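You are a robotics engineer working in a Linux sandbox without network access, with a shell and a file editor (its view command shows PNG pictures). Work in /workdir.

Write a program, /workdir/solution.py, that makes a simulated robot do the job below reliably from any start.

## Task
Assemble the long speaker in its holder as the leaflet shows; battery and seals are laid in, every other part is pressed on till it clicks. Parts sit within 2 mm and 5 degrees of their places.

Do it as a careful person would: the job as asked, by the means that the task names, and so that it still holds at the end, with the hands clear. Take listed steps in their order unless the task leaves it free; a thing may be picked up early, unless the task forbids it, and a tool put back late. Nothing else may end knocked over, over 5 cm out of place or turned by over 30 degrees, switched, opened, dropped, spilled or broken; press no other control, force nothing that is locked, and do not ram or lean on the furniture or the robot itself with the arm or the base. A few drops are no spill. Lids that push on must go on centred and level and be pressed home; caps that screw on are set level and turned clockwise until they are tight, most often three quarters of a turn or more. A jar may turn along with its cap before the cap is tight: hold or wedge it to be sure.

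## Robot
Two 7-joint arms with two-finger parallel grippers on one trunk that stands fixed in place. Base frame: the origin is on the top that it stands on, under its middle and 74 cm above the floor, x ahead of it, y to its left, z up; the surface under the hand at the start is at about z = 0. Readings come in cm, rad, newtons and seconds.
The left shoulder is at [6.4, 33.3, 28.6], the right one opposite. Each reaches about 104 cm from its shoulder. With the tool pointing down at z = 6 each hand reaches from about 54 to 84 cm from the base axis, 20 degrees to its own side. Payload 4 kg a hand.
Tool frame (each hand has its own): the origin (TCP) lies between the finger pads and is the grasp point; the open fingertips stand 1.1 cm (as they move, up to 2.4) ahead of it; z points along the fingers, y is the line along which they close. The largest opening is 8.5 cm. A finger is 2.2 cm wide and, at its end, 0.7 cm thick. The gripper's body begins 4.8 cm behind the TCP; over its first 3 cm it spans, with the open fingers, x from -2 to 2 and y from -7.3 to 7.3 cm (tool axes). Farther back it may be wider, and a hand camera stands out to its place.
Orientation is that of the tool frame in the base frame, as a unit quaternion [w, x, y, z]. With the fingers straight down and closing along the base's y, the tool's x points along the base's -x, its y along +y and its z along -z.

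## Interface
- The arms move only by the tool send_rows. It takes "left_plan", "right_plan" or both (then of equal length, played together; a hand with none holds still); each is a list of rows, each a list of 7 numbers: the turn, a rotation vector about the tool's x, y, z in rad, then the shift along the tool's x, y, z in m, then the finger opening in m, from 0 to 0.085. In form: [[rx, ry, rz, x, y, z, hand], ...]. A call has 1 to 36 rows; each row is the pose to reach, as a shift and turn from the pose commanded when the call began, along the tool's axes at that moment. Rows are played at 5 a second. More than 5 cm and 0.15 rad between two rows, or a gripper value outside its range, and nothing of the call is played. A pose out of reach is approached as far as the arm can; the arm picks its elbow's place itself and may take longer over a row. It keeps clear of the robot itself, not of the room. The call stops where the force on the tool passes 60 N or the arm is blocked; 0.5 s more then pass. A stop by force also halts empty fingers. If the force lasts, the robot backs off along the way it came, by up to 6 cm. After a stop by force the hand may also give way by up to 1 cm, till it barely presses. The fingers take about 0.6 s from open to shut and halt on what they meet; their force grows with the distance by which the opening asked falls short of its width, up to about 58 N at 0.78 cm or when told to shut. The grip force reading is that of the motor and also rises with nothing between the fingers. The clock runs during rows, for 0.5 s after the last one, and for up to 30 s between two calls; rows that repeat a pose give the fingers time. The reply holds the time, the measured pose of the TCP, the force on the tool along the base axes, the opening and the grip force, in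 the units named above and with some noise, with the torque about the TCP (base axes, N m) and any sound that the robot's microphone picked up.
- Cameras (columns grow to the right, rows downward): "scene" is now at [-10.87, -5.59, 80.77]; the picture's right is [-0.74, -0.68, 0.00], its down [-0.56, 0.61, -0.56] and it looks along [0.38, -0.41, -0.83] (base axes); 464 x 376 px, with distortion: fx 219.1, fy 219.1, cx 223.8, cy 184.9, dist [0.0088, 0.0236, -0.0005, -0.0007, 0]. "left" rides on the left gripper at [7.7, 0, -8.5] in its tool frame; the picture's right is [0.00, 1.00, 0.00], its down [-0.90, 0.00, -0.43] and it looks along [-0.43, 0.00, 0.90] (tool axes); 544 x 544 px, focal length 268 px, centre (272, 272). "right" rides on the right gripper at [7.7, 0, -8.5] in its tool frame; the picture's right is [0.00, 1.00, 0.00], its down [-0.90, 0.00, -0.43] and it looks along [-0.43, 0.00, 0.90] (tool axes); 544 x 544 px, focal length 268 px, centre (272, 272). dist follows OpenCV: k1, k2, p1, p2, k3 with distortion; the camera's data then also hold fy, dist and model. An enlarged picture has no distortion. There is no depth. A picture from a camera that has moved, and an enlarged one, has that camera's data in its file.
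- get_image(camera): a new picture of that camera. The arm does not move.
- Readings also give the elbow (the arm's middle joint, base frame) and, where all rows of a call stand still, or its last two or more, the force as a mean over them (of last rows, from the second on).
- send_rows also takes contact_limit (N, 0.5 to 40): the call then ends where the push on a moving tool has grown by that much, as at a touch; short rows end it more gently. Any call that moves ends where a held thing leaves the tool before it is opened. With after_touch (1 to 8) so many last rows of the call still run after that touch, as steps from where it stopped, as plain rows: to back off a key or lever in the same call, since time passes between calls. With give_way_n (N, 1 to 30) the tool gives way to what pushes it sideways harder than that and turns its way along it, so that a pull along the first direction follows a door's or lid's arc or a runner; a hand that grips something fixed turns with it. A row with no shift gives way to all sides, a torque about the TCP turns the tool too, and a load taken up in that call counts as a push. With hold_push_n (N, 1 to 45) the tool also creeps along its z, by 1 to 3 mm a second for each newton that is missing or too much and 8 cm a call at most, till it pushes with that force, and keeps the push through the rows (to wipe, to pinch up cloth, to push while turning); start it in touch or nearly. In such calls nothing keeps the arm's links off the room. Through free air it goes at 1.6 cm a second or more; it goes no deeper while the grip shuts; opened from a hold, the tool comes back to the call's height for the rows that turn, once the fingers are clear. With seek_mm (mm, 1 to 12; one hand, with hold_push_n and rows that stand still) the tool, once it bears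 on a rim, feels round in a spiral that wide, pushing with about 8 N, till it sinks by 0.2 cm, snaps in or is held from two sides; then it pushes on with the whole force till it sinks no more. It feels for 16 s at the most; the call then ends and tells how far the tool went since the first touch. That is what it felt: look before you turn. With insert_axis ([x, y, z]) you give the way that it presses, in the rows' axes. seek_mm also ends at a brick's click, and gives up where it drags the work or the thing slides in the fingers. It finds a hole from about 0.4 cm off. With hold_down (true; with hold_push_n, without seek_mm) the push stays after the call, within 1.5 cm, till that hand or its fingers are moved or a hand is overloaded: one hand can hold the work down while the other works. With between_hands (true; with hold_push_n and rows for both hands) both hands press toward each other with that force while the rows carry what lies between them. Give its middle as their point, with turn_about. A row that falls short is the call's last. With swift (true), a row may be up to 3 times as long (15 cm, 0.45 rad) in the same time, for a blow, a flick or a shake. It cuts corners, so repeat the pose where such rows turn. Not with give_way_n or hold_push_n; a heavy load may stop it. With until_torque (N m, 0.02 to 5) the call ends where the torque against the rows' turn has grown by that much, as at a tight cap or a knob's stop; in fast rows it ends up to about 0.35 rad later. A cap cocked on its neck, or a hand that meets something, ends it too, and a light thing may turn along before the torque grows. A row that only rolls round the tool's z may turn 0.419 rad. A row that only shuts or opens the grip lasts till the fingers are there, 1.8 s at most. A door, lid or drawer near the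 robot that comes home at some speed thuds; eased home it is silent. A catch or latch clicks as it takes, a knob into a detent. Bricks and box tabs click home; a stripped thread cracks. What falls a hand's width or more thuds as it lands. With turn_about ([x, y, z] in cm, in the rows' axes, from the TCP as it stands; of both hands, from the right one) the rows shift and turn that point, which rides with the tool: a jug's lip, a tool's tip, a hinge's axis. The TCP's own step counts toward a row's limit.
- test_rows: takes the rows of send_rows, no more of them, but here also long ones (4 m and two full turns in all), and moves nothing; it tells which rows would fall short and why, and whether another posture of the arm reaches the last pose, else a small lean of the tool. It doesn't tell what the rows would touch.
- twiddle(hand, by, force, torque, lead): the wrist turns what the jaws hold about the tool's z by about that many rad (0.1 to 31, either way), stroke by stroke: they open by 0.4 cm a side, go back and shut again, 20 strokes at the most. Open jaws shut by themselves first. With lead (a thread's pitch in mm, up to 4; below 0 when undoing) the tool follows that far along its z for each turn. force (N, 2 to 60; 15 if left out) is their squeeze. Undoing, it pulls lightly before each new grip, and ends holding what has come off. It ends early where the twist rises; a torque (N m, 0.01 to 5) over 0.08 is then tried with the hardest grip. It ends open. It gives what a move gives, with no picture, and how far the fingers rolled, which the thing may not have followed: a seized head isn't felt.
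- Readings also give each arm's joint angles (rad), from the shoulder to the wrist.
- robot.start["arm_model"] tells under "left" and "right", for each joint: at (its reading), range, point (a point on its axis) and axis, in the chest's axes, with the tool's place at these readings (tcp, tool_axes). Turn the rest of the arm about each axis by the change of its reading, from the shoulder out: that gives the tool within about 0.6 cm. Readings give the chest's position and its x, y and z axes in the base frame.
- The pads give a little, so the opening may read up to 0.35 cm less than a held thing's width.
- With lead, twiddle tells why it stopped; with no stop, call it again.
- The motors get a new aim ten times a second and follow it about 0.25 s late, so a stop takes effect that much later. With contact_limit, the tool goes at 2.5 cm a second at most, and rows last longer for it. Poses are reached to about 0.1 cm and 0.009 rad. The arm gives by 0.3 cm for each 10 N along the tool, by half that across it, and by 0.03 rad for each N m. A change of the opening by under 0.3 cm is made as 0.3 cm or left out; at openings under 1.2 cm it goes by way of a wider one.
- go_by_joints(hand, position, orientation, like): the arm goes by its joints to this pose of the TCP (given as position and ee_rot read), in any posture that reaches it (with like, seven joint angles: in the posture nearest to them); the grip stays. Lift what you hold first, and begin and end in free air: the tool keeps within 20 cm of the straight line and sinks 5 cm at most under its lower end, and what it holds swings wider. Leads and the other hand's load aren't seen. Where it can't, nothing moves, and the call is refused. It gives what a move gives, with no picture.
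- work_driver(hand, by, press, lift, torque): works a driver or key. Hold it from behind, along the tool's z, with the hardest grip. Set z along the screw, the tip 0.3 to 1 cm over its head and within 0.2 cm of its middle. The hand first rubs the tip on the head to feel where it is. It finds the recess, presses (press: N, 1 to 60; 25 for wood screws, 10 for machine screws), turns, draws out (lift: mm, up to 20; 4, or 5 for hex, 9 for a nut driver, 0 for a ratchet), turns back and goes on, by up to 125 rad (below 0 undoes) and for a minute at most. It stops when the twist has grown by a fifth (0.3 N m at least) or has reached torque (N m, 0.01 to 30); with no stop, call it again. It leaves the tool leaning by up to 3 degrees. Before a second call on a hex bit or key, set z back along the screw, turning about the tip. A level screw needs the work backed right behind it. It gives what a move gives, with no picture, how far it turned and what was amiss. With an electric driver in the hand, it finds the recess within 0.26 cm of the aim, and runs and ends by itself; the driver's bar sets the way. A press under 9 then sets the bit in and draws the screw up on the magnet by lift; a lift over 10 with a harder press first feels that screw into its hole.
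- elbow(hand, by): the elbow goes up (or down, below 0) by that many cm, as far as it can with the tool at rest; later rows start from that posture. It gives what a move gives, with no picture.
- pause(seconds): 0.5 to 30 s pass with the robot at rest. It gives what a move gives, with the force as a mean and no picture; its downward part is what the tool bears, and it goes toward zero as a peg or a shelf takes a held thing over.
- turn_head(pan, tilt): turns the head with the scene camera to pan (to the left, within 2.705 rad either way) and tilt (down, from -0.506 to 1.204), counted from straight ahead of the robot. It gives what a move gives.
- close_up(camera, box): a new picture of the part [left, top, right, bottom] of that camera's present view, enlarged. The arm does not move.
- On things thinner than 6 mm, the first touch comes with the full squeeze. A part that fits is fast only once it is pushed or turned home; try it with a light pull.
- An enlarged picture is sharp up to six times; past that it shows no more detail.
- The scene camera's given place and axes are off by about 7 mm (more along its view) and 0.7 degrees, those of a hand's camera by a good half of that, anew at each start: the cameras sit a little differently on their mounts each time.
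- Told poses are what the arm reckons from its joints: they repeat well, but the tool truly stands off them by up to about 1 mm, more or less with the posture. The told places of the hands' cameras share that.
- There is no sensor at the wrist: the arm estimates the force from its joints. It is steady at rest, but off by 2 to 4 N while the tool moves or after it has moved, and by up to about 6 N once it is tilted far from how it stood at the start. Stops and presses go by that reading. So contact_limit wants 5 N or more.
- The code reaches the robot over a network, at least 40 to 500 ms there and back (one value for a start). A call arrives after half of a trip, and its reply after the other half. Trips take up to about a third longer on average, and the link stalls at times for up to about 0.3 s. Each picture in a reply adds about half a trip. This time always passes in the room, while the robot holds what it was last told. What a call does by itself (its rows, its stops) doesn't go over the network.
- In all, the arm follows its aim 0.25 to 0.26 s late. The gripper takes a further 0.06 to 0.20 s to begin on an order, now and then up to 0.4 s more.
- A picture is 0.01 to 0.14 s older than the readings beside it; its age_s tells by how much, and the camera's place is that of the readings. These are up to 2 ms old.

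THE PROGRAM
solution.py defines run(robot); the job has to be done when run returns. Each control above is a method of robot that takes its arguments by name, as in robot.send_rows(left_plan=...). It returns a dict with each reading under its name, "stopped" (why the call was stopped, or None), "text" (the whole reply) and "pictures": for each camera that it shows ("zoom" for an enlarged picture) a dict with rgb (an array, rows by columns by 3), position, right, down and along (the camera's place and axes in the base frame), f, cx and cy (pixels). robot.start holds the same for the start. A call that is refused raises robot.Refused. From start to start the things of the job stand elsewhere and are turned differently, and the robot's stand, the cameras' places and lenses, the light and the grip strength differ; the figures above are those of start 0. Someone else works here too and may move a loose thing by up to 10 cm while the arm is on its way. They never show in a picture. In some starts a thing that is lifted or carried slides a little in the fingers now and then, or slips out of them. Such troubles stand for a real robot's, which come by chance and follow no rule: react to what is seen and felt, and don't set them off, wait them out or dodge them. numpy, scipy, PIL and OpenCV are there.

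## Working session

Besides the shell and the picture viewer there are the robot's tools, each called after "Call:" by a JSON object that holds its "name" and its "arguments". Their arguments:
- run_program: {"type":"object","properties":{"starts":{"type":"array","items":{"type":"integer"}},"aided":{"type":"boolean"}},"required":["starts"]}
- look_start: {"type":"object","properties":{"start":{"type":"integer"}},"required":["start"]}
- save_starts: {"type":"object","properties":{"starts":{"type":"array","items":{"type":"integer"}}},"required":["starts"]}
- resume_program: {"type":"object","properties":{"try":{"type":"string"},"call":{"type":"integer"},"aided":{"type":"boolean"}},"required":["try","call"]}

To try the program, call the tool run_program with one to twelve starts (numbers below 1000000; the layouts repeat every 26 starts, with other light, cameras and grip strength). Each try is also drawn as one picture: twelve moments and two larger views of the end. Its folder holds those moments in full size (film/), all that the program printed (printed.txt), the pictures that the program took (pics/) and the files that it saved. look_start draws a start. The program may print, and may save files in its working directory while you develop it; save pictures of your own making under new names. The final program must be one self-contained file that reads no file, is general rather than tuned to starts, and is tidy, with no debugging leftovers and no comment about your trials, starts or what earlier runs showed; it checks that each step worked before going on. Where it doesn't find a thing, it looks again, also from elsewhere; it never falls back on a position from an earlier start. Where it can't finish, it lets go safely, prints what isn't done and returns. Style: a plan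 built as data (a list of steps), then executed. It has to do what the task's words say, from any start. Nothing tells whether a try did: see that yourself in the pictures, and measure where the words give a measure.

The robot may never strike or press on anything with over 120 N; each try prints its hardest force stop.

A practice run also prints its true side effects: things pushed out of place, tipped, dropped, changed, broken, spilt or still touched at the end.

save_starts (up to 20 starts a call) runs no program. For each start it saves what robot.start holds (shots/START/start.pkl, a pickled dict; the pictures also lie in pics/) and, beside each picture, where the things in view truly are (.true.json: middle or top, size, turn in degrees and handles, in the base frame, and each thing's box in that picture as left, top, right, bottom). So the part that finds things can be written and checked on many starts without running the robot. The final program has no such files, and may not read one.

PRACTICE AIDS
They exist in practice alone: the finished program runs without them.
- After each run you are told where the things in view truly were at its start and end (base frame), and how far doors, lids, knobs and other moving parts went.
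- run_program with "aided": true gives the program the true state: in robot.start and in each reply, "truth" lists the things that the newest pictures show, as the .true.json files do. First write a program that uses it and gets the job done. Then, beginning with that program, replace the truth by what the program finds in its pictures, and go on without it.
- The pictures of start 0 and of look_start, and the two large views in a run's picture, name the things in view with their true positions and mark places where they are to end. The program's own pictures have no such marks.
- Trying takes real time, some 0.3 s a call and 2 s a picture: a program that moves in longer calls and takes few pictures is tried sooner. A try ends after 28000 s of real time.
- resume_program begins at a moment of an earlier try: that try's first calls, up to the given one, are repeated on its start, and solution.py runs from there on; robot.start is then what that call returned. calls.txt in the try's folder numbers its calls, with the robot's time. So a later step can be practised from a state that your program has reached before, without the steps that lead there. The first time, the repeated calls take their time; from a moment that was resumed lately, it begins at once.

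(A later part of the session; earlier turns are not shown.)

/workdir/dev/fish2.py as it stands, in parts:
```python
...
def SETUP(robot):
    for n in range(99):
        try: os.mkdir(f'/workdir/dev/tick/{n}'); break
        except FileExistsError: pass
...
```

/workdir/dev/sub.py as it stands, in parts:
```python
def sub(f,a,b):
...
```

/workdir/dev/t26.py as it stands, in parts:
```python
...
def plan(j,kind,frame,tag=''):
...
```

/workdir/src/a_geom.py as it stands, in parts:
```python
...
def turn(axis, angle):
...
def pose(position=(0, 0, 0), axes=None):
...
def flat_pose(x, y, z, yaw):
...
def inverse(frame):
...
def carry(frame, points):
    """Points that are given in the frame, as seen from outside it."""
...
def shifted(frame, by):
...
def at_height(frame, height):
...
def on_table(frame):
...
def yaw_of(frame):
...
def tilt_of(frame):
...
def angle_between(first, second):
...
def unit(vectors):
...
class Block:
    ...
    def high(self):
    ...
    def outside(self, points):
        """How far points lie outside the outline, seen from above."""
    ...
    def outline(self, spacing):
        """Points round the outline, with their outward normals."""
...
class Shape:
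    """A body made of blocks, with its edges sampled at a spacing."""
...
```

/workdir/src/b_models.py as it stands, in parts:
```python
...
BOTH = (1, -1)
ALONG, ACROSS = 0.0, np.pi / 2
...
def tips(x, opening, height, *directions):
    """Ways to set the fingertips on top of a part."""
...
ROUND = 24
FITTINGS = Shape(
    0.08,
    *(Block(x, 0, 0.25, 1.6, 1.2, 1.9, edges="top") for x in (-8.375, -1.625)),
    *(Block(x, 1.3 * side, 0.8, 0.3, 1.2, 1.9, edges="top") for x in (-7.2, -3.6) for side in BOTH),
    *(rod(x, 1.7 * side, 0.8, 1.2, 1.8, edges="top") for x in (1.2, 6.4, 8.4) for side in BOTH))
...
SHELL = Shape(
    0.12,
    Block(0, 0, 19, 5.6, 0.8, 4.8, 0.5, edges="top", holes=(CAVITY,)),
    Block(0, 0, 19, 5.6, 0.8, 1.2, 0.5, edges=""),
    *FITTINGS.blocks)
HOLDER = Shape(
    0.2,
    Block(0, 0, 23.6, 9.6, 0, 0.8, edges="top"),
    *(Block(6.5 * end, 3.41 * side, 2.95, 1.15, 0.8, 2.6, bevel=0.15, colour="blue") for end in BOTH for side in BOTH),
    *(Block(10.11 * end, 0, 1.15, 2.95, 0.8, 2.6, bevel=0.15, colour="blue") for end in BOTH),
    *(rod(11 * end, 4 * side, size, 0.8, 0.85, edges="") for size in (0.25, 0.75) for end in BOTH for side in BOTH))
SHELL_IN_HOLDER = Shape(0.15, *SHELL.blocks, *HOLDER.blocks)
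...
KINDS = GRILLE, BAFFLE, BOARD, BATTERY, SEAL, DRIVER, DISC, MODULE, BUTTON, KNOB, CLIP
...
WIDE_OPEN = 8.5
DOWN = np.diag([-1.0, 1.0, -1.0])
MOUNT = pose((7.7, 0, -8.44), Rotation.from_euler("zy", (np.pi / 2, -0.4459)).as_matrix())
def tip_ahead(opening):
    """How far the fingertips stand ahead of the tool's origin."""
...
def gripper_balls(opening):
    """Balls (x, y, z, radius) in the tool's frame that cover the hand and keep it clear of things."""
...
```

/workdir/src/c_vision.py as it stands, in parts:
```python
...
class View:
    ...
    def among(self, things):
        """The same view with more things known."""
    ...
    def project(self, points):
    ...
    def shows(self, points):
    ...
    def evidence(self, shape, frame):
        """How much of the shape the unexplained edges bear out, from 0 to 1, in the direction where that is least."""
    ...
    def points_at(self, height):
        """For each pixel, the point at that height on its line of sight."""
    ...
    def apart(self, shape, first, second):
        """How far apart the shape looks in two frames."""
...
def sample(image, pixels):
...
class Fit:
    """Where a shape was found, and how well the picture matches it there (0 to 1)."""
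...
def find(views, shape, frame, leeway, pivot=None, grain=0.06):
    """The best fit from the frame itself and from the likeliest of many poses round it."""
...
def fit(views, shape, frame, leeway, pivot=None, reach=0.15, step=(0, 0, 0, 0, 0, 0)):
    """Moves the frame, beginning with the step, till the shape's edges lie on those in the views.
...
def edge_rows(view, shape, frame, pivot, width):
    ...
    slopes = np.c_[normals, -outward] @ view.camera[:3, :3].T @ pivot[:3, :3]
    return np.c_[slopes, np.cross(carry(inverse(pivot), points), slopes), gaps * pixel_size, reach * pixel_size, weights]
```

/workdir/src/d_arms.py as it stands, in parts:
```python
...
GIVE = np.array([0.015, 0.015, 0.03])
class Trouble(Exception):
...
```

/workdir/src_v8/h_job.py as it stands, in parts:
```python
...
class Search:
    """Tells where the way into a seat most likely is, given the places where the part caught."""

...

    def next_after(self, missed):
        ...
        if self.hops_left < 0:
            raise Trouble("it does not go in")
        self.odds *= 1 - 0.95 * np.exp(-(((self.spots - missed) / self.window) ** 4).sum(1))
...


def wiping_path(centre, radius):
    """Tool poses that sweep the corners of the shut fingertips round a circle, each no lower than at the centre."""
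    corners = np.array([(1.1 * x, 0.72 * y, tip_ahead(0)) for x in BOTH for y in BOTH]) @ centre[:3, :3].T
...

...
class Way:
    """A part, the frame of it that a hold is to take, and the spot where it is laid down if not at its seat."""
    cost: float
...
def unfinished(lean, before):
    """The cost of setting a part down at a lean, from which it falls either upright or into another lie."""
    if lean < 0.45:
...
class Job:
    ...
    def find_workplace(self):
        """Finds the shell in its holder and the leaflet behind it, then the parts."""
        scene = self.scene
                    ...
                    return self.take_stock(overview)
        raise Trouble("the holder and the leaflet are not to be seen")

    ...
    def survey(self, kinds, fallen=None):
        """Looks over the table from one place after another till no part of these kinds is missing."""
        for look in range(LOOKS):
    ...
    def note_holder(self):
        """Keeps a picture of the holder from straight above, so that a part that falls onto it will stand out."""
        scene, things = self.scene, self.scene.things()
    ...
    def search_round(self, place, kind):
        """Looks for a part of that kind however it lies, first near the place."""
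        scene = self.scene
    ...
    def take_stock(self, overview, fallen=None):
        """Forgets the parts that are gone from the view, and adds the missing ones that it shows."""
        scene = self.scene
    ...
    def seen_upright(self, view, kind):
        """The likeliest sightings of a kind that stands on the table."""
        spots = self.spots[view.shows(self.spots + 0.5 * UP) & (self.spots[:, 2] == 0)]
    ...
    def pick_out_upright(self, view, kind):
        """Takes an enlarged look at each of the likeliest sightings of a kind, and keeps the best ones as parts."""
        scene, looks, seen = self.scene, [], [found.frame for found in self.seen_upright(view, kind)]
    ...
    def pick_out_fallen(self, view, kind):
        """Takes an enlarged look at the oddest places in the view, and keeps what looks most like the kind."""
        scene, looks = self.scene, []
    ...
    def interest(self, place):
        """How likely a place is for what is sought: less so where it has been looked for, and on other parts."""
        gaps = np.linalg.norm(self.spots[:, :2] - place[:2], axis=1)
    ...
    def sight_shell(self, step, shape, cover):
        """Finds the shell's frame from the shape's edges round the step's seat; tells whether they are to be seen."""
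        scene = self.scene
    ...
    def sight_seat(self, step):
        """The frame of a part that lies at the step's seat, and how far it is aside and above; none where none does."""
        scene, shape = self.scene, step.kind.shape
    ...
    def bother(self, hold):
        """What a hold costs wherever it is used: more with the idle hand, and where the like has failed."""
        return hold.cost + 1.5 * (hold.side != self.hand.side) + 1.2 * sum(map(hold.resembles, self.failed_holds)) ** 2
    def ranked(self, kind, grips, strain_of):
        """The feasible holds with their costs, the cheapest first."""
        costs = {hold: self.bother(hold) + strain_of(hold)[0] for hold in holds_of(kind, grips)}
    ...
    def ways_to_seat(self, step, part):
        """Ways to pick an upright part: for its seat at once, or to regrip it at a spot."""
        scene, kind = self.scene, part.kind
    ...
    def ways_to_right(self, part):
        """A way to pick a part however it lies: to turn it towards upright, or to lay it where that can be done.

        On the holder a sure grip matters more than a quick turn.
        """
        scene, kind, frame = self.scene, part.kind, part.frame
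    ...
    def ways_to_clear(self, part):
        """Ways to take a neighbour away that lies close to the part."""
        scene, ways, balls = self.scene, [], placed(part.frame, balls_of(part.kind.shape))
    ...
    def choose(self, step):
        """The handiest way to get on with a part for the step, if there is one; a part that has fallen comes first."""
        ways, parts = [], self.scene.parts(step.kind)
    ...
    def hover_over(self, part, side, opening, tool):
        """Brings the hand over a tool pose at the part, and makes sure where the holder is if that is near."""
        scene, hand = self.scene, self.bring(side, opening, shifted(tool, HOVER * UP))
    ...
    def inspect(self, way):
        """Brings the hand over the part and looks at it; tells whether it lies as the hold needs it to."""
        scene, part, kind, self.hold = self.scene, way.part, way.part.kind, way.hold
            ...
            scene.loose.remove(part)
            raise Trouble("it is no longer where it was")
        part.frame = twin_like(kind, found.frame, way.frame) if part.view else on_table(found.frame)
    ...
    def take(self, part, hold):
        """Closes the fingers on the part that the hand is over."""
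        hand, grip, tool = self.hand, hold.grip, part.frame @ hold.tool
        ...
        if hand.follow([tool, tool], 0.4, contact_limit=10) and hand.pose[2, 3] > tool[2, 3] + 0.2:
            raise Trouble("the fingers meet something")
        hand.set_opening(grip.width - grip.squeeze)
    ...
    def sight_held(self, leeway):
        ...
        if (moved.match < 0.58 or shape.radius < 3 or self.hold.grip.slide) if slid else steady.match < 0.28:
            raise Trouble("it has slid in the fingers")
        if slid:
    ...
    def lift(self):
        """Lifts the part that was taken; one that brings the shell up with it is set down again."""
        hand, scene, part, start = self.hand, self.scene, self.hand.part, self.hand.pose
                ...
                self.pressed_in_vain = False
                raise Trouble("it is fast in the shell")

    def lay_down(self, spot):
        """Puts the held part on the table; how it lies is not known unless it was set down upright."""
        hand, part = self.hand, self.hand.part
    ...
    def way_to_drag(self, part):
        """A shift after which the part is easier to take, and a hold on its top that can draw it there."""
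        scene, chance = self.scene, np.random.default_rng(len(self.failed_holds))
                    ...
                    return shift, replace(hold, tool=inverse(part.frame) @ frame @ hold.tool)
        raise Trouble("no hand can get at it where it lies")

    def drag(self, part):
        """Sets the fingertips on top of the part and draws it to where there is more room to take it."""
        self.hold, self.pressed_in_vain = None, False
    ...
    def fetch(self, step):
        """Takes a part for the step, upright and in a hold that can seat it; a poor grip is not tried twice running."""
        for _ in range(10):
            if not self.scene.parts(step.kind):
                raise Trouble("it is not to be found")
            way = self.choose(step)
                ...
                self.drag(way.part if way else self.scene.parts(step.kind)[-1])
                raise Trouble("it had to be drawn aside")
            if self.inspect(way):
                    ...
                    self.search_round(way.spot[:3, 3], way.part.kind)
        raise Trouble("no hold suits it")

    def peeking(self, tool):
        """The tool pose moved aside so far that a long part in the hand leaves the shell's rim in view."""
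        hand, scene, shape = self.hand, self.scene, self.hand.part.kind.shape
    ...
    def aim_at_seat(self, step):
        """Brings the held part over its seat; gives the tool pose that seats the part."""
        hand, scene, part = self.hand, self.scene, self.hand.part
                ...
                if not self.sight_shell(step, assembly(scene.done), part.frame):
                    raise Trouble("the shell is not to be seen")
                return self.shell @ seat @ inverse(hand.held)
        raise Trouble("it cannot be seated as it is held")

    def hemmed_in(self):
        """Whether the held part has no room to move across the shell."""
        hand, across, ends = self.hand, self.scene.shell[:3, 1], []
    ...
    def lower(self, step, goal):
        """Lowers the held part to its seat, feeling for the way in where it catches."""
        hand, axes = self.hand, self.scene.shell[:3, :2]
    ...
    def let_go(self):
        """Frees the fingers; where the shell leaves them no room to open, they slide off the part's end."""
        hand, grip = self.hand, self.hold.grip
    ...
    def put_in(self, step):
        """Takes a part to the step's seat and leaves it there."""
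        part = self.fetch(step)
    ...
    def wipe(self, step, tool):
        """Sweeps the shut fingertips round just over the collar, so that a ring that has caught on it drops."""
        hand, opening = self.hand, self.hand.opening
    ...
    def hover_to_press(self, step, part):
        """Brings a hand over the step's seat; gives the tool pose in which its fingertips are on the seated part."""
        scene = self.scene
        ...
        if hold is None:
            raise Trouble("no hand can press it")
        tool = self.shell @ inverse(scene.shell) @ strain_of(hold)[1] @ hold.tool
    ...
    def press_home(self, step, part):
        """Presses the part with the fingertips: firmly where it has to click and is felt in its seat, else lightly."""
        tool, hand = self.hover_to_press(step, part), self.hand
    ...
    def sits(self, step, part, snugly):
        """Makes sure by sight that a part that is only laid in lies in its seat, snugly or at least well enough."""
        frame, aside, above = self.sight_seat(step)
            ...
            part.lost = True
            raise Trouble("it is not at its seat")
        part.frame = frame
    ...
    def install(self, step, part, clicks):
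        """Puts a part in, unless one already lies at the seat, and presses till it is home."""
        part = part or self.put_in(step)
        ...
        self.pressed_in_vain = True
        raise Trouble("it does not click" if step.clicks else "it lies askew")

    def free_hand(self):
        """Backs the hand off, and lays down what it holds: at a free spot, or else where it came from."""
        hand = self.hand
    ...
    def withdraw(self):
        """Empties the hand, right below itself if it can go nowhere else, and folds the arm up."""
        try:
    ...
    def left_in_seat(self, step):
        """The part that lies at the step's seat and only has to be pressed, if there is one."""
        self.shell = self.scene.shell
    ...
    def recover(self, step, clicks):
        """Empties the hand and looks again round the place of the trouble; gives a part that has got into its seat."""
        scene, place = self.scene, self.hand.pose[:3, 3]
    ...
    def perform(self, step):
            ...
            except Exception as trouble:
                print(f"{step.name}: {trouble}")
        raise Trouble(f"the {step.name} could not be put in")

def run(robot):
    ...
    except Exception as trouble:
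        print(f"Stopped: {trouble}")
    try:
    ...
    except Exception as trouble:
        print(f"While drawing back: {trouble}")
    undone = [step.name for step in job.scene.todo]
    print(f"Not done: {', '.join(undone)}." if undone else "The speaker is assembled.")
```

```bash
cd /workdir && sed -n 197p src/c_vision.py && python - <<'EOF'
import sys; sys.path.insert(0,'/workdir/dev')
from sub import sub
sub('src/c_vision.py','''    return np.c_[slopes, np.cross(carry(inverse(pivot), points), slopes), gaps * pixel_size, reach * pixel_size, weights]
''','''    turn_slopes = np.cross(carry(inverse(pivot), points), slopes)
    return np.c_[slopes, turn_slopes, gaps * pixel_size, reach * pixel_size, weights]
''')
EOF
rm src/h_job.py
cat > src/h_moving.py <<'EOF'


# ---------------------------------------------------------------- moving about

class Mover:
    """Moves the hands about the scene, one at a time; hand is the one at work."""

    def __init__(self, robot):
        self.scene = Scene()
        self.hands = {side: Hand(robot, side) for side in SHOULDER}
        self.hand = self.hands["left"]

    def clicks(self):
        return sum(hand.clicks for hand in self.hands.values())

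    def hard_stops(self):
        return sum(hand.hard_stops for hand in self.hands.values())

    def travel(self, hand, goal):
        """Takes the hand to the goal: an empty one high and by the joints, a full one along a low line if it can."""
        balls, things = gripper_balls(round(hand.width, 1)), self.scene.obstacles(hand.part)
        if hand.part:
            balls = np.vstack([balls, placed(hand.held, balls_of(hand.part.kind.shape))])
        floor = 26 if self.scene.shell is None else 2.5 if hand.part else 10
        far = np.abs(joints_for(hand.side, goal) - hand.joints).max() > 0.35
        tipping = abs(goal[2, 2] - hand.pose[2, 2]) > 0.3
        swings, glides = [(self.swing, max(floor, 5) + more) for more in (0, 10, 20)], [(self.glide, floor)]
        moves = swings + glides if far and (tipping or not hand.part) else glides + swings
        if not any(move(hand, goal, balls, things, height) for move, height in moves):
            raise Trouble(f"there is no way for the {hand.side} hand")

    @staticmethod
    def glide(hand, goal, balls, things, floor):
        """Goes along straight lines; tells whether it arrived."""
        way = route(hand, goal, balls, things, min(floor, max(bottom(tool, balls) for tool in (hand.pose, goal))))
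        stops = [way[0], *way, way[-1], goal] if way else []
        for first in range(0, len(stops), 12):
            hand.lift_elbow()
            try:
                hand.go(*stops[first:first + 12], stride=1.5 if hand.part else 3.0)
            except OutOfReach:
                return False
        return bool(way)

    @staticmethod
    def swing(hand, goal, balls, things, floor):
        """Goes by the joints; tells whether it arrived."""
        start, way = swing_route(hand, goal, balls, things, floor)
        if way and (start[2, 3] > hand.pose[2, 3] or not hand.part and abs(hand.opening - hand.width) > 0.3):
            hand.go(start)
        arrived = bool(way) and all(map(hand.swing_to, way))
        if arrived:
            hand.go(goal)
        return arrived

    def park(self, hand):
        """Folds the arm up, turned away from the other one as far as the room allows."""
        outward = np.sign(SHOULDER[hand.side][1])
        for swing in outward * np.arange(1.3, -0.3, -0.15):
            tool = pose(SHOULDER[hand.side] + turn("z", swing) @ (27, 0, 10), turn("z", swing + np.pi) @ DOWN)
            if room_for(hand.side, tool, gripper_balls(WIDE_OPEN), self.scene.things()) >= 3:
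                return self.travel(hand, tool)

    def bring(self, side, opening, goal):
        """Brings the empty hand of that side to the goal, with the other one out of its way."""
        hand = self.hands[side]
        if self.hand is not hand:
            self.park(self.hands["left" if side == "right" else "right"])
            self.hand = hand
        if hand.mount_error is None:
            hand.calibrate()
        hand.opening = opening
        self.travel(hand, goal)
        return hand
EOF
cat > src/i_finding.py <<'EOF'


# ---------------------------------------------------------------- looking about

LOOKS = 6


class Finder(Mover):
    """Looks for the workplace and the parts, and keeps the scene up to date."""

    def __init__(self, robot):
        super().__init__(robot)
        self.spots, self.unseen = None, None  # places to search, and how much each still needs a look
        self.tried = []  # places that have had an enlarged look in this search
        self.shell = None  # the shell's frame as last sighted from close by, with its height and tilt
        self.before = None  # the outlook on the holder before this step, and the view from it

    def find_workplace(self):
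        """Finds the shell in its holder and the leaflet behind it, then the parts."""
        scene = self.scene
        for side, tool in FIRST_OUTLOOKS:
            overview = self.bring(side, WIDE_OPEN, tool).look_round()
            view, spots = overview.among(scene.things()), lattice(range(6, 61, 3), range(-75, 46, 3))
            for seen in sightings(view, SHELL_IN_HOLDER, 2, spots[view.shows(spots)])[:2]:
                if self.confirm_workplace(view, seen.frame):
                    self.spots = scene.table_spots()
                    self.unseen = np.ones(len(self.spots))
                    return self.take_stock(overview)
        raise Trouble("the holder and the leaflet are not to be seen")

    def confirm_workplace(self, overview, frame):
        """Tells whether the holder is at the frame; if so, finds which way round the shell lies in it."""
        scene = self.scene
        view = self.hand.look_at(SHELL_IN_HOLDER, frame, 1, scene.things())
        holder = find([view], SHELL_IN_HOLDER, frame, (0.3, 0.3, 0.03, 0.002, 0.002, 0.02))
        ways_round = [on_table(holder.frame) @ flat_pose(0, 0, 0, yaw) for yaw in (0, np.pi)]
        bench = max(ways_round, key=lambda way: way[0, 1])
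        foot = bench @ pose((0, 23, 0))
        leaflet = find([overview], LEAFLET, leaflet_frame(foot), (3, 1.5, 0.01, 0.002, 0.002, 0.05), foot, 0.3)
        if min(holder.match, leaflet.match) < 0.5:
            return False
        view = view.among([(Shape(9.0, SHELL.blocks[0]), bench)])
        scene.shell = max(ways_round, key=lambda way: fit([view], FITTINGS, way, (0.1, 0.1, 0.03, 0, 0, 0.005)).match)
        scene.bench = bench
        scene.furniture += [(SURROUNDINGS, bench), (LEAFLET, leaflet.frame)]
        return True

    def survey(self, kinds, fallen=None):
        """Looks over the table from one place after another till no part of these kinds is missing."""
        for look in range(LOOKS):
            if (look or not fallen) and not any(map(self.scene.missing, kinds)):
                return
            things, balls = self.scene.things(), gripper_balls(WIDE_OPEN)
            free = [(side, tool) for side, tool in outlooks()
                    if reaches(side, tool) and room_for(side, tool, balls, things) >= 3]
            worth = [in_sight(tool, self.spots, things) @ self.unseen * (1 if side == self.hand.side else 0.7)
                     for side, tool in free]
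            side, tool = free[np.argmax(worth)]
            self.take_stock(self.bring(side, WIDE_OPEN, tool).look_round(), fallen)

    def look_down(self, side, tool):
        """A view of the holder from a tool pose."""
        view = self.bring(side, WIDE_OPEN, tool).look_at(HOLDER, self.scene.shell, 1)
        self.scene.align(view)
        return view

    def note_holder(self):
        """Keeps a picture of the holder from straight above, so that a part that falls onto it will stand out."""
        scene, things = self.scene, self.scene.things()

        def cost_of(outlook):
            side, tool = outlook
            swing = np.abs(joints_for(side, tool) - self.hands[side].joints).max()
            return strain(side, tool, WIDE_OPEN, things, 1.5) + swing + 5 * (side != self.hand.side)

        tools = [scene.shell @ pose(26 * UP, turn("z", yaw) @ DOWN @ turn("y", lean)) @ pose(-MOUNT[:3, 3])
                 for yaw in np.arange(0, 2 * np.pi, np.pi / 8) for lean in (0, -0.25, -0.5)]
        tools = [tool for tool in tools if in_sight(tool, carry(scene.shell, HOLDER.corners), []).all()]
        outlook = min(product(SHOULDER, tools), key=cost_of)
        self.before = outlook, self.look_down(*outlook)

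    def search_holder(self, kind):
        """Looks for a part of that kind where the holder has changed during the step; tells whether one is there."""
        scene, shape, (outlook, before) = self.scene, kind.shape, self.before
        view = self.look_down(*outlook)
        changed, scale = changes(before, view), view.focal / (view.eye[2] - 3)
        on_holder = HOLDER.box.outside(carry(inverse(scene.shell), view.points_at(3))) < 1
        density = cv2.GaussianBlur(changed * on_holder, (0, 0), 0.5 * shape.radius * scale)
        if density.max() < 0.12:
            return False
        places = [view.points_at(level + shape.middle[2]).reshape(-1, 3)[density.argmax()] for level in (1.5, 4.8)]
        close = self.hand.look_at(shape, pose(places[0]), shape.radius, scene.things())
        close.mask = sample(cv2.dilate(changed, np.ones((7, 7))), view.project(close.points_at(3)))
        fits = [identify(close, kind, place) for place in places]
        found = max(fits, key=lambda found: merit(close, shape, found.frame))
        if found.match > 0.3:
            scene.loose.append(Part(kind, found.frame, close, on_holder=True))
        return found.match > 0.3

    def search_round(self, place, kind):
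        """Looks for a part of that kind however it lies, first near the place."""
        scene = self.scene
        self.spots, self.tried = np.vstack([scene.table_spots(), scene.shell_spots()]), []
        self.unseen = 0.03 + np.exp(-(np.linalg.norm(self.spots[:, :2] - place[:2], axis=1) / 10) ** 2)
        self.survey([kind], kind)

    def take_stock(self, overview, fallen=None):
        """Forgets the parts that are gone from the view, and adds the missing ones that it shows."""
        scene = self.scene
        scene.align(overview)
        for part in [part for part in scene.loose if part.view is None]:
            view = overview.among(scene.things(part))
            shown = view.shows(carry(part.frame, part.kind.shape.corners + 0.1 * UP))
            found = locate(view, part.kind, part.frame) if shown.mean() > 0.5 else Fit(part.frame, 0.0)
            if found.match > (0.6 if part.doubtful else 0.42):
                part.frame, part.doubtful = on_table(found.frame), False
            elif shown.all():
                scene.loose.remove(part)
        for kind in sorted(filter(scene.missing, KINDS), key=lambda kind: kind is fallen):
            (self.pick_out_fallen if kind is fallen else self.pick_out_upright)(overview.among(scene.things()), kind)
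        self.unseen *= 1 - 0.9 * in_sight(self.hand.pose, self.spots, scene.things())

    def seen_upright(self, view, kind):
        """The likeliest sightings of a kind that stands on the table."""
        spots = self.spots[view.shows(self.spots + 0.5 * UP) & (self.spots[:, 2] == 0)]
        return [found for found in (sightings(view, kind.shape, kind.turns, spots)[:4] if len(spots) else [])
                if found.match > 0.3 and not self.scene.taken(kind, found.frame)]

    def pick_out_upright(self, view, kind):
        """Takes an enlarged look at each of the likeliest sightings of a kind, and keeps the best ones as parts."""
        scene, looks, seen = self.scene, [], [found.frame for found in self.seen_upright(view, kind)]
        while seen and scene.missing(kind):
            frame, seen = seen[0], [other for other in seen if gap(other, seen[0]) > 1.5]
            looks.append(recognise(self.hand.look_at(kind.shape, frame, 1.5, scene.things()), kind, frame[:3, 3]))
            for found in sorted(looks, key=lambda found: -found.match):
                if found.match > (0.65 if seen else 0.42) and scene.missing(kind) and not scene.taken(kind, found.frame):
                    scene.loose.append(Part(kind, on_table(found.frame), doubtful=found.match < 0.6))

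    def pick_out_fallen(self, view, kind):
        """Takes an enlarged look at the oddest places in the view, and keeps what looks most like the kind."""
        scene, shape, looks = self.scene, kind.shape, []
        fixed, margin = [view.known[0], *scene.furniture], min(1.5 * shape.radius, shape.radius + 2)
        places = [(carry(seen.frame, shape.middle), (seen.match / 0.6) ** 8) for seen in self.seen_upright(view, kind)]
        places += [odd for odd in odd_places(view) if clearance(as_balls([odd[0]]), fixed) > 0.8]
        places = [(place, strength * self.interest(place)) for place, strength in places]
        places = [place for place, interest in sorted(places, key=lambda pair: -pair[1]) if interest > 0]
        while places and len(looks) < 5 and all(found.match < 0.55 for found, _ in looks):
            place = places[0]
            places = [other for other in places if np.linalg.norm((other - place)[:2]) > shape.radius]
            self.tried.append(place)
            close = self.hand.look_at(shape, pose(place), margin, scene.things())
            found = identify(close, kind, place, may_be_hidden=False)
            looks.append((replace(found, match=found.match * (not scene.taken(kind, found.frame))), close))
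        for found, close in sorted(looks, key=lambda look: -look[0].match)[:1]:
            if found.match > 0.42:
                scene.loose.append(Part(kind, found.frame, close, doubtful=found.match < 0.55))

    def interest(self, place):
        """How likely a place is for what is sought: less so where it has been looked for, and on other parts."""
        gaps = np.linalg.norm(self.spots[:, :2] - place[:2], axis=1)
        covered = clearance(as_balls([place]), [(part.kind.shape, part.frame) for part in self.scene.loose]) < 0.4
        doubts = covered + sum(np.linalg.norm((place - other)[:2]) < 2 for other in self.tried)
        return (gaps.min() < 3) * np.sqrt(self.unseen[gaps.argmin()]) * 0.4 ** doubts

    def sight_shell(self, step, shape, cover):
        """Finds the shell's frame from the shape's edges round the step's seat; tells whether they are to be seen."""
        scene, seat = self.scene, self.scene.shell @ pose(step.seat)
        view = self.hand.look_at(SHELL, scene.shell, 0, [(step.kind.shape, cover)])
        found = find([view], shape, scene.shell, (0.2, 0.2, 0.05, 0.002, 0.002, 0.005), seat)
        if found.match > 0.4:
            self.shell = found.frame
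            scene.move_shell(found.frame)
        return found.match > 0.4

    def sight_seat(self, step):
        """The frame of a part that lies at the step's seat, and how far it is aside and above; none where none does."""
        scene, shape = self.scene, step.kind.shape
        self.hand.set_opening(WIDE_OPEN)
        self.sight_shell(step, (assembly if shape.radius < 6 else in_holder)(scene.done), scene.shell @ pose(step.seat))
        seat = self.shell @ pose(step.seat)
        view = self.hand.look_at(shape, seat, 0.8, [(assembly(scene.done), scene.shell)])
        found = find([view], shape, seat, (0.15, 0.15, 0.15, 0.05, 0.05, 0.03 * (step.kind.turns != ROUND)))
        if found.match < 0.45 or not (colours_fit(view, shape, found.frame) or view.evidence(shape, found.frame) > 0.55):
            return None, np.inf, np.inf
        corners = shape.corners * (0.8, 0.8, 0)
        errors = carry(inverse(seat) @ found.frame, corners) - corners
        return found.frame, np.linalg.norm(errors[:, :2], axis=1).max(), errors[:, 2].max()
EOF
cat > src/j_picking.py <<'EOF'


# ---------------------------------------------------------------- picking parts up

REGRIP_COST, CLEARING_COST = 5.0, 20.0
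POOR_GRIP = 3.5


@dataclass
class Way:
    """A part, the frame of it that a hold is to take, and the spot where it is laid down if not at its seat."""
    cost: float
    part: Part
    frame: np.ndarray
    hold: Hold
    spot: np.ndarray = None


def unfinished(lean, before):
    """The cost of setting a part down at a lean, from which it falls either upright or into another lie."""
    if lean < 0.45:
        return 15 * lean ** 2
    return 10 + 3 * lean + 30 * max(lean - 1.5, 0) if lean < before - 0.5 else 35


class Picker(Finder):
    """Gets a part into a hand, upright and in a hold that can seat it."""

    def __init__(self, robot):
        super().__init__(robot)
        self.hold, self.picked_from = None, None  # the latest hold, and where the part lay that it took
        self.failed_holds = []  # the holds with which this step has gone wrong
        self.pressed_in_vain = False  # whether the part at the seat has to come out again

    def bother(self, hold):
        """What a hold costs wherever it is used: more with the idle hand, and where the like has failed."""
        return hold.cost + 1.5 * (hold.side != self.hand.side) + 1.2 * sum(map(hold.resembles, self.failed_holds)) ** 2

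    def ranked(self, kind, grips, strain_of):
        """The feasible holds with their costs, the cheapest first."""
        costs = {hold: self.bother(hold) + strain_of(hold)[0] for hold in holds_of(kind, grips)}
        return {hold: costs[hold] for hold in sorted(costs, key=costs.get) if costs[hold] < np.inf}

    def ways_to_seat(self, step, part):
        """Ways to pick an upright part: for its seat at once, or to regrip it at a spot."""
        scene, kind = self.scene, part.kind
        picking = self.ranked(kind, kind.grips, lambda hold: scene.pick_strain(hold, part, twins(kind, part.frame)))
        seating = self.ranked(kind, kind.grips, lambda hold: scene.seat_strain(hold, step, part))
        frames = {hold: scene.pick_strain(hold, part, twins(kind, part.frame))[1] for hold in picking}
        ways = [Way(seating[hold] + picking[hold], part, frames[hold], hold) for hold in seating if hold in picking]
        pairs = [(picking[first] + 2 * seating[second] + REGRIP_COST, first, second)
                 for first in list(picking)[:3] for second in list(seating)[:2]]
        for cost, first, second in sorted(pairs, key=lambda pair: pair[0]):
            if all(cost < way.cost for way in ways):
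                spot = scene.spot_for(part, first, second=second)
                ways += [] if spot is None else [Way(cost, part, frames[first], first, spot)]
        return ways

    def ways_to_right(self, part):
        """A way to pick a part however it lies: to turn it towards upright, or to lay it where that can be done.

        On the holder a sure grip matters more than a quick turn.
        """
        scene, kind, frame = self.scene, part.kind, part.frame
        haste, lean = 0.15 if part.on_holder else 1.0, lean_of(kind, frame)
        plans = [(self.bother(hold) + haste * unfinished(lean_of(kind, turned), lean), hold, turned)
                 for hold in grabs(kind, frame) for turned in (turned_up(kind, frame, hold), frame)]
        plans.sort(key=lambda plan: plan[0])
        handiest = next((hold for _, hold, _ in plans if straddles(kind, frame, hold)), None)
        for hopeful in (True, False):
            strained = ((cost + scene.pick_strain(hold, part, [frame])[0], hold, turned) for cost, hold, turned in plans
                        if (turned is not frame) == hopeful and straddles(kind, frame, hold))
            feasible = islice((plan for plan in strained if plan[0] < np.inf), 25)
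            landed = [(cost + 8 * drop, hold, lie)
                      for cost, hold, turned in feasible for lie, drop in [landing(kind, turned, hold)]]
            for cost, hold, lie in sorted(landed, key=lambda plan: plan[0])[:4]:
                stuck = lean_of(kind, lie) > max(lean - 0.5, 0.45)
                spot = scene.spot_for(part, hold, lie, handiest if stuck else None)
                if spot is not None:
                    return [Way(cost + REGRIP_COST, part, frame, hold, spot)]
        return []

    def ways_to_clear(self, part):
        """Ways to take a neighbour away that lies close to the part."""
        scene, ways, balls = self.scene, [], placed(part.frame, balls_of(part.kind.shape))

        def close(other, frame):
            return clearance(balls, [(other.kind.shape, frame)]) < 2

        for other in scene.loose:
            if other is not part and other.view is None and close(other, other.frame):
                frames = twins(other.kind, other.frame)
                picking = self.ranked(other.kind, other.kind.grips, lambda hold: scene.pick_strain(hold, other, frames))
                for hold in list(picking)[:2]:
                    spot = scene.spot_for(other, hold)
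                    if spot is not None and not close(other, spot):
                        frame = scene.pick_strain(hold, other, frames)[1]
                        ways.append(Way(CLEARING_COST + picking[hold], other, frame, hold, spot))
        return ways

    def choose(self, step):
        """The handiest way to get on with a part for the step, if there is one; a part that has fallen comes first."""
        ways, parts = [], self.scene.parts(step.kind)
        for part in [part for part in parts if part.view] or parts:
            direct = self.ways_to_seat(step, part) if tilt_of(part.frame) < UPRIGHT else []
            ways += direct or self.ways_to_right(part)
            ways += [] if part.doubtful else self.ways_to_clear(part)
        return min(ways, key=lambda way: way.cost, default=None)

    def hover_over(self, part, side, opening, tool):
        """Brings the hand over a tool pose at the part, and makes sure where the holder is if that is near."""
        scene, hand = self.scene, self.bring(side, opening, shifted(tool, HOVER * UP))
        if HOLDER.box.outside(carry(inverse(scene.shell), part.middle)) < 2:
            scene.align(hand.look_at(HOLDER, scene.shell, 0))
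        return hand

    def inspect(self, way):
        """Brings the hand over the part and looks at it; tells whether it lies as the hold needs it to."""
        scene, part, kind, self.hold = self.scene, way.part, way.part.kind, way.hold
        opening = np.clip(way.hold.grip.width + 2.5, 5.0 if part.view else 0.0, WIDE_OPEN)
        hand = self.hover_over(part, way.hold.side, opening, way.frame @ way.hold.tool)
        if part.on_holder:
            found = Fit(part.frame, 1.0)
        else:
            view = hand.look_at(kind.shape, way.frame, 1.0, scene.things(part))
            earlier = part.view, way.frame
            found = identify(view, kind, part.middle, earlier) if part.view else locate(view, kind, way.frame)
        if found.match < (0.33 if part.view and not part.doubtful else 0.4):
            scene.decoys += [part.frame] if part.doubtful else []
            scene.loose.remove(part)
            raise Trouble("it is no longer where it was")
        frame = twin_like(kind, found.frame, way.frame) if part.view else on_table(found.frame)
        part.frame, part.doubtful = min(ways_up(kind, frame), key=lambda way_up: tilt_of(way_up) > np.pi - 0.5), False
        return (angle_between(part.frame, way.frame) < 0.2 and (way.spot is not None or tilt_of(part.frame) < UPRIGHT)
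                and scene.pick_strain(way.hold, part, [part.frame], 0.08)[0] < np.inf)

    def take(self, part, hold):
        """Closes the fingers on the part that the hand is over."""
        hand, grip, tool = self.hand, hold.grip, part.frame @ hold.tool
        hand.opening = grip.opening
        depth = carry(part.frame, part.kind.shape.skin)[:, 2].max() - bottom(tool, gripper_balls(grip.opening))
        hand.go(shifted(tool, (depth + 0.5) * UP), contact_limit=15)
        if hand.follow([tool, tool], 0.4, contact_limit=10) and hand.pose[2, 3] > tool[2, 3] + 0.2:
            raise Trouble("the fingers meet something")
        hand.set_opening(grip.width - grip.squeeze)
        while not grip.seats and hand.width < hand.opening + 0.12 and hand.opening > max(grip.width - 1.5, 0.2):
            hand.set_opening(hand.opening - 0.4)
        hand.part, hand.held, self.picked_from = part, inverse(hand.pose) @ part.frame, part.frame
        part.view, part.on_holder = None, False
        hand.feel_part()

    def sight_held(self, leeway):
        """Finds how the part really lies in the hand, and tells whether it has slid; a small one must not have."""
        hand, part, shape = self.hand, self.hand.part, self.hand.part.kind.shape
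        view, pads = hand.look_at(shape, part.frame, 0.6), hand.pose @ pose((0, 0, tip_ahead(hand.width) - 0.3))
        steady = fit([view], shape, part.frame, leeway, pads)
        moved = find([view], shape, part.frame, (0.25, leeway[1] + 0.025, 0.25, 0.01, 0.08, 0.02), pads)
        slid = moved.match > steady.match + 0.1 and view.apart(shape, steady.frame, moved.frame) > 0.12
        part.frame = moved.frame if slid else steady.frame
        hand.held = inverse(hand.pose) @ part.frame
        if (moved.match < 0.58 or shape.radius < 3 or self.hold.grip.slide) if slid else steady.match < 0.28:
            raise Trouble("it has slid in the fingers")
        if slid:
            self.hold = replace(self.hold, tool=inverse(hand.held))
        return slid

    def lift(self):
        """Lifts the part that was taken; one that brings the shell up with it is set down again."""
        hand, scene, part, start = self.hand, self.scene, self.hand.part, self.hand.pose
        hand.rise(1.4)
        if scene.over_shell(carry(self.picked_from, part.kind.shape.middle)):
            view = hand.look_at(part.kind.shape, part.frame, 2.5, [(part.kind.shape, part.frame)])
            leeway = 0.08, 0.08, 0.08, 0.03, 0.03, 0.005
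            resting, raised = (find([view], assembly(scene.done), frame, leeway, part.frame)
                               for frame in (scene.shell, hand.pose @ inverse(start) @ scene.shell))
            if raised.match > resting.match + 0.05:
                hand.follow([start], 0.3, contact_limit=8)
                self.let_go()
                self.pressed_in_vain = False
                raise Trouble("it is fast in the shell")

    def let_go(self):
        """Frees the fingers; where the shell leaves them no room to open, they slide off the part's end."""
        hand, grip = self.hand, self.hold.grip
        hand.part = None
        for slide in (grip.slide, 0.8, 0.8):
            hand.set_opening(grip.width + grip.slack + 0.1 * (grip.slide > 0))
            if grip.slide:
                hand.follow([shifted(hand.pose, self.scene.shell[:3, 0] * slide)] * 2, 0.25)
                hand.set_opening(grip.width - 0.6)
            if hand.width < hand.opening + 0.3:
                break
        hand.follow([shifted(hand.pose, 4 * UP)], 0.5)

    def lay_down(self, spot):
        """Puts the held part on the table; how it lies is not known unless it was set down upright."""
        hand, part = self.hand, self.hand.part
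        goal = spot @ inverse(hand.held)
        self.travel(hand, shifted(goal, 2.5 * UP))
        if not hand.follow([shifted(goal, 0.9 * UP)], 0.6, contact_limit=10):
            hand.follow([shifted(goal, -0.5 * UP)], 0.15, contact_limit=6)
        part.lost = tilt_of(spot) > 3 * UPRIGHT or abs(hand.pose[2, 3] - goal[2, 3]) > 0.3
        hand.release(HOVER)
        part.frame = on_table(part.frame)

    def way_to_drag(self, part):
        """A shift after which the part is easier to take, and a hold on its top that can draw it there."""
        scene, chance = self.scene, np.random.default_rng(len(self.failed_holds))
        slides = [(cost + 0.4 * np.linalg.norm(shift) + chance.random(), shift) for shift, cost in scene.slides(part)]
        holds = sorted(holds_of(part.kind, tips(0, 0, -0.1, ALONG)), key=self.bother)
        for _, shift in sorted(slides, key=lambda slide: slide[0])[:8]:
            things = [(shape, shifted(frame, -share * shift))
                      for shape, frame in scene.round_about(part) for share in (0, 0.5, 1)]
            things.append((part.kind.shape, shifted(part.frame, -0.4 * UP)))
            for hold, summit in product(holds, summits(part.kind, part.frame)):
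                frames = [flat_pose(*summit, yaw_of(scene.shell) + k * np.pi / 2) for k in range(4)]
                cost, frame = best_twin(hold, frames, 0, things, 0.03)
                if cost < np.inf:
                    return shift, replace(hold, tool=inverse(part.frame) @ frame @ hold.tool)
        raise Trouble("no hand can get at it where it lies")

    def drag(self, part):
        """Sets the fingertips on top of the part and draws it to where there is more room to take it."""
        self.hold, self.pressed_in_vain = None, False
        shift, hold = self.way_to_drag(part)
        hand = self.hover_over(part, hold.side, 0.0, part.frame @ hold.tool)
        tool = part.frame @ hold.tool
        hand.go(shifted(tool, 1.2 * UP), stride=1, contact_limit=10)
        hand.follow([shifted(tool, -1.2 * UP)], 0.15, contact_limit=6)
        pressing = shifted(hand.pose, -7 * give_of(hold.side, tool) @ UP)
        hand.play([pressing] * 2, loaded=True)
        hand.follow([shifted(pressing, shift + 0.3 * unit(shift))] * 2, 0.25, loaded=True, contact_limit=18)
        hand.follow([shifted(hand.pose, HOVER * UP)], 0.5)

    def fetch(self, step):
        """Takes a part for the step, upright and in a hold that can seat it; a poor grip is not tried twice running."""
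        for _ in range(10):
            if not self.scene.parts(step.kind):
                raise Trouble("it is not to be found")
            way = self.choose(step)
            if way is None or all(hold and hold.grip.cost > POOR_GRIP for hold in (way.hold, self.hold)):
                self.drag(way.part if way else self.scene.parts(step.kind)[-1])
                raise Trouble("it had to be drawn aside")
            if self.inspect(way):
                hand = self.hand
                self.take(way.part, way.hold)
                if way.spot is None:
                    self.sight_held((0.1, 0.025 + abs(hand.width - way.hold.grip.width), 0.025, 0.005, 0.005, 0.02))
                    self.lift()
                    return way.part
                self.lift()
                self.lay_down(way.spot)
                if way.part.lost:
                    self.scene.loose.remove(way.part)
                    self.search_round(way.spot[:3, 3], way.part.kind)
        raise Trouble("no hold suits it")

    def free_hand(self):
        """Backs the hand off, and lays down what it holds: at a free spot, or else where it came from."""
        hand = self.hand
        if not hand.part:
            hand.set_opening(max(hand.opening, hand.width + 0.3))
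        hand.follow([shifted(hand.pose, np.clip(15 - hand.pose[2, 3], 0, HOVER) * UP)], 0.5, contact_limit=20)
        if hand.part:
            hold = replace(self.hold, tool=inverse(hand.held))
            spot = self.scene.spot_for(hand.part, hold, landing(hand.part.kind, hand.part.frame, hold)[0])
            self.lay_down(self.picked_from if spot is None else spot)

    def withdraw(self):
        """Empties the hand, right below itself if it can go nowhere else, and folds the arm up."""
        try:
            self.free_hand()
        except Trouble:
            if self.hand.part:
                self.hand.follow([at_height(self.hand.pose, 0)], 0.5, contact_limit=8)
                self.hand.release(HOVER)
        self.park(self.hand)
EOF
cat > src/k_fitting.py <<'EOF'


# ---------------------------------------------------------------- putting parts in

class Search:
    """Tells where the way into a seat most likely is, given the places where the part caught."""

    def __init__(self, free_along):
        self.spots = np.stack(np.meshgrid(*[np.linspace(-0.4, 0.4, 81)] * 2), axis=-1).reshape(-1, 2)
        self.odds = np.exp(-(self.spots ** 2).sum(1) / (2 * 0.1 ** 2))
        self.window = np.array([np.inf if free_along else 0.055, 0.055])
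        self.hops_left = 12 if free_along else 30

    def next_after(self, missed):
        self.hops_left -= 1
        if self.hops_left < 0:
            raise Trouble("it does not go in")
        self.odds *= 1 - 0.95 * np.exp(-(((self.spots - missed) / self.window) ** 4).sum(1))
        return self.spots[self.odds.argmax()]


def wiping_path(centre, radius):
    """Tool poses that sweep the corners of the shut fingertips round a circle, each no lower than at the centre."""
    corners = np.array([(1.1 * x, 0.72 * y, tip_ahead(0)) for x in BOTH for y in BOTH]) @ centre[:3, :3].T
    path = []
    for angle in np.linspace(0, 4 * np.pi, 33):
        places = np.outer(np.arange(0, 2, 0.02), turn("z", angle)[:, 0]) - corners.mean(0) * (1, 1, 0)
        radii = np.linalg.norm((places[:, None] + corners)[..., :2], axis=2)
        last = (radii.max(1) < min(1.4 + 0.15 * angle, radius)).sum()
        outer = radii[last] > min(1.5, radii[last].max() - 0.3)
        path.append(shifted(centre, places[last] + (corners[:, 2].min() - corners[outer, 2].min()) * UP))
    return path


class Fitter(Picker):
    """Sets a part into its seat and presses it home."""

    def peeking(self, tool):
        """The tool pose moved aside so far that a long part in the hand leaves the shell's rim in view."""
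        hand, scene, shape = self.hand, self.scene, self.hand.part.kind.shape
        rim, balls = carry(scene.shell, SHELL.blocks[0].outline(0.5)[0] + 4.8 * UP), gripper_balls(round(hand.width, 1))
        places = [shifted(tool, scene.shell[:3, 0] * way) for way in (-3.5, 3.5) if shape.radius > 6]
        places = [there for there in places
                  if reaches(hand.side, there) and room_for(hand.side, there, balls, scene.things(hand.part)) > 0.5]
        return max([tool, *places], key=lambda there: in_sight(there, rim, [(shape, there @ hand.held)]).sum())

    def aim_at_seat(self, step):
        """Brings the held part over its seat; gives the tool pose that seats the part."""
        hand, scene, part = self.hand, self.scene, self.hand.part
        height = max(assembly(scene.done).high[2] - step.seat[2], 0) + 1.0
        for _ in range(3):
            cost, seat = scene.seat_strain(self.hold, step, part, hand.joints[6])
            if cost == np.inf:
                break
            seat = inverse(scene.shell) @ seat
            self.travel(hand, self.peeking(shifted(scene.shell @ seat, height * UP) @ inverse(hand.held)))
            if not self.sight_held((0.05, 0.03, 0.03, 0.01, 0.03, 0.02)):
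                if not self.sight_shell(step, assembly(scene.done), part.frame):
                    raise Trouble("the shell is not to be seen")
                return self.shell @ seat @ inverse(hand.held)
        raise Trouble("it cannot be seated as it is held")

    def hemmed_in(self):
        """Whether the held part has no room to move across the shell."""
        hand, across, ends = self.hand, self.scene.shell[:3, 1], []
        start = shifted(hand.pose, 0.06 * UP)
        for side in (*BOTH, 0):
            hand.play([shifted(start, 0.18 * side * across)] * 3, loaded=True)
            ends.append((hand.pose[:3, 3] + GIVE * hand.force) @ across)
        return ends[0] - ends[1] < 0.18

    def lower(self, step, goal):
        """Lowers the held part to its seat, feeling for the way in where it catches."""
        hand, axes = self.hand, self.scene.shell[:3, :2]
        search, hop = Search(step.free_along), np.zeros(3)
        hand.go(at_height(goal, hand.pose[2, 3]), stride=1)
        hand.follow([shifted(goal, 2.2 * UP)], 0.8, contact_limit=8)
        rest = hand.force
        while True:
            hand.follow([shifted(goal, hop - 0.25 * UP)], 0.15, contact_limit=6)
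            caught = hand.pose[2, 3] - goal[2, 3]
            if caught < step.entry or caught < step.entry + 0.18 and self.hemmed_in():
                return
            while hand.pose[2, 3] - goal[2, 3] > max(caught - 0.15, step.entry - 0.08):
                missed = (hand.pose[:3, 3] - goal[:3, 3]) * (1, 1, 0)
                hand.aim = shifted(hand.aim, 0.6 * (missed - hop - GIVE * (hand.force - rest) * (1, 1, 0)))
                hop = axes @ search.next_after(missed @ axes)
                over, aside = (shifted(goal, place + (caught + 0.15) * UP) for place in (missed, hop))
                hand.play([over, over, aside, aside, *[shifted(aside, -0.45 * UP)] * 2], loaded=True)

    def put_in(self, step):
        """Takes a part to the step's seat and leaves it there."""
        part = self.fetch(step)
        goal = self.aim_at_seat(step)
        self.lower(step, goal)
        if step.clicks and not self.hold.grip.drop:
            self.hand.press(13, self.hand.pose[2, 3] - goal[2, 3] + 0.15)
        self.let_go()
        self.pressed_in_vain = False
        return part

    def wipe(self, step, tool):
        """Sweeps the shut fingertips round just over the collar, so that a ring that has caught on it drops."""
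        hand, opening = self.hand, self.hand.opening
        centre = pose((*carry(self.shell, step.seat)[:2], tool[2, 3] + 0.24), tool[:3, :3])
        path = wiping_path(centre, step.collar + 0.17)
        hand.opening = 0.0
        hand.go(shifted(path[0], UP), stride=0.8)
        hand.follow([*path, path[0], shifted(path[0], UP)], 0.3)
        hand.opening = opening

    def hover_to_press(self, step, part):
        """Brings a hand over the step's seat; gives the tool pose in which its fingertips are on the seated part."""
        scene = self.scene
        seats, things = twins(step.kind, scene.shell @ pose(step.seat)), scene.things(part)

        def strain_of(hold):
            cost, seat = best_twin(hold, seats, hold.grip.width, things, 0.02)
            return cost + 80 * step.clicks * give_of(hold.side, seat @ hold.tool)[2, 2], seat

        hold = next(iter(self.ranked(step.kind, step.kind.presses, strain_of)), None)
        if hold is None:
            raise Trouble("no hand can press it")
        tool = self.shell @ inverse(scene.shell) @ strain_of(hold)[1] @ hold.tool
        self.bring(hold.side, hold.grip.width, shifted(tool, HOVER * UP))
        return tool

    def press_home(self, step, part):
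        """Presses the part with the fingertips: firmly where it has to click and is felt in its seat, else lightly."""
        tool, hand = self.hover_to_press(step, part), self.hand
        if step.collar:
            self.wipe(step, tool)
        hand.go(shifted(tool, 1.2 * UP), stride=1, contact_limit=10)
        hand.follow([shifted(tool, -0.3 * UP)], 0.15, contact_limit=6)
        felt = -0.1 < hand.pose[2, 3] - tool[2, 3] < 0.5
        hand.press(52 if step.clicks and felt else 12, 0.8)
        hand.follow([shifted(hand.pose, UP)], 0.5)
        hand.rise(HOVER - 1)

    def sits(self, step, part, snugly):
        """Makes sure by sight that a part that is only laid in lies in its seat, snugly or at least well enough."""
        frame, aside, above = self.sight_seat(step)
        if frame is None:
            part.lost = True
            raise Trouble("it is not at its seat")
        part.frame = frame
        return aside < 0.2 and above < (0.45 if not step.collar else 0.22 if snugly else 0.4)
EOF
cat > src/l_job.py <<'EOF'


# ---------------------------------------------------------------- doing the job

ATTEMPTS = 16
HARD_STOPS = 4


class Job(Fitter):
    """Performs the steps of the plan, checks each, and recovers where one goes wrong."""

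    def install(self, step, part, clicks):
        """Puts a part in, unless one already lies at the seat, and presses till it is home."""
        part = part or self.put_in(step)
        for tries_left in (2, 1, 0):
            if not step.clicks or self.clicks() == clicks:
                self.press_home(step, part)
            if self.clicks() > clicks if step.clicks else self.sits(step, part, snugly=tries_left > 0):
                self.scene.loose.remove(part)
                self.scene.done += (step,)
                return
        self.pressed_in_vain = True
        raise Trouble("it does not click" if step.clicks else "it lies askew")

    def left_in_seat(self, step):
        """The part that lies at the step's seat and only has to be pressed, if there is one."""
        self.shell = self.scene.shell
        for part in self.scene.parts(step.kind):
            if not self.pressed_in_vain and gap(pose(part.middle), self.shell @ pose(step.seat)) < 0.8:
                self.hover_to_press(step, part)
                frame, aside, above = self.sight_seat(step)
                if aside < 0.3 and above < step.entry + 0.3:
                    part.frame, part.lost = frame, False
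                    return part
        return None

    def recover(self, step, clicks):
        """Empties the hand and looks again round the place of the trouble; gives a part that has got into its seat."""
        scene, place = self.scene, self.hand.pose[:3, 3]
        self.failed_holds.append(self.hold)
        if step.clicks and self.clicks() > clicks:
            self.hand.part = None
            self.free_hand()
            return min(scene.parts(step.kind), key=lambda part: gap(part.frame, scene.shell @ pose(step.seat)))
        self.free_hand()
        if part := self.left_in_seat(step):
            return part
        in_doubt = step.kind.domed or len(self.failed_holds) % 3 == 0
        for part in scene.parts(step.kind):
            part.lost |= in_doubt or part.view is not None or scene.over_shell(part.middle)
        scene.loose = [part for part in scene.loose if not part.lost]
        if not (scene.missing(step.kind) and self.before and self.search_holder(step.kind)):
            self.search_round(place, step.kind)
        return self.left_in_seat(step)

    def perform(self, step):
        """Tries the step till it is done; gives up after many attempts, or where the arm keeps meeting something."""
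        self.failed_holds, self.pressed_in_vain = [], False
        clicks, hard_stops = self.clicks(), self.hard_stops()
        for attempt in takewhile(lambda _: self.hard_stops() < hard_stops + HARD_STOPS, range(ATTEMPTS)):
            try:
                if not attempt:
                    self.note_holder()
                return self.install(step, self.recover(step, clicks) if attempt else None, clicks)
            except Exception as trouble:
                print(f"{step.name}: {trouble}")
        raise Trouble(f"the {step.name} could not be put in")


def run(robot):
    job = Job(robot)
    try:
        job.find_workplace()
        job.survey(KINDS)
        for step in PLAN:
            job.perform(step)
    except Exception as trouble:
        print(f"Stopped: {trouble}")
    try:
        job.withdraw()
    except Exception as trouble:
        print(f"While drawing back: {trouble}")
    undone = [step.name for step in job.scene.todo]
    print(f"Not done: {', '.join(undone)}." if undone else "The speaker is assembled.")
EOF
awk 'length>120 {print FILENAME":"FNR": "length}' src/*.py; dev/build.sh
```

```text
    return np.c_[slopes, np.cross(carry(inverse(pivot), points), slopes), gaps * pixel_size, reach * pixel_size, weights]
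src/i_finding.py:136: 121
src/i_finding.py:183: 121
2505 solution.py
```

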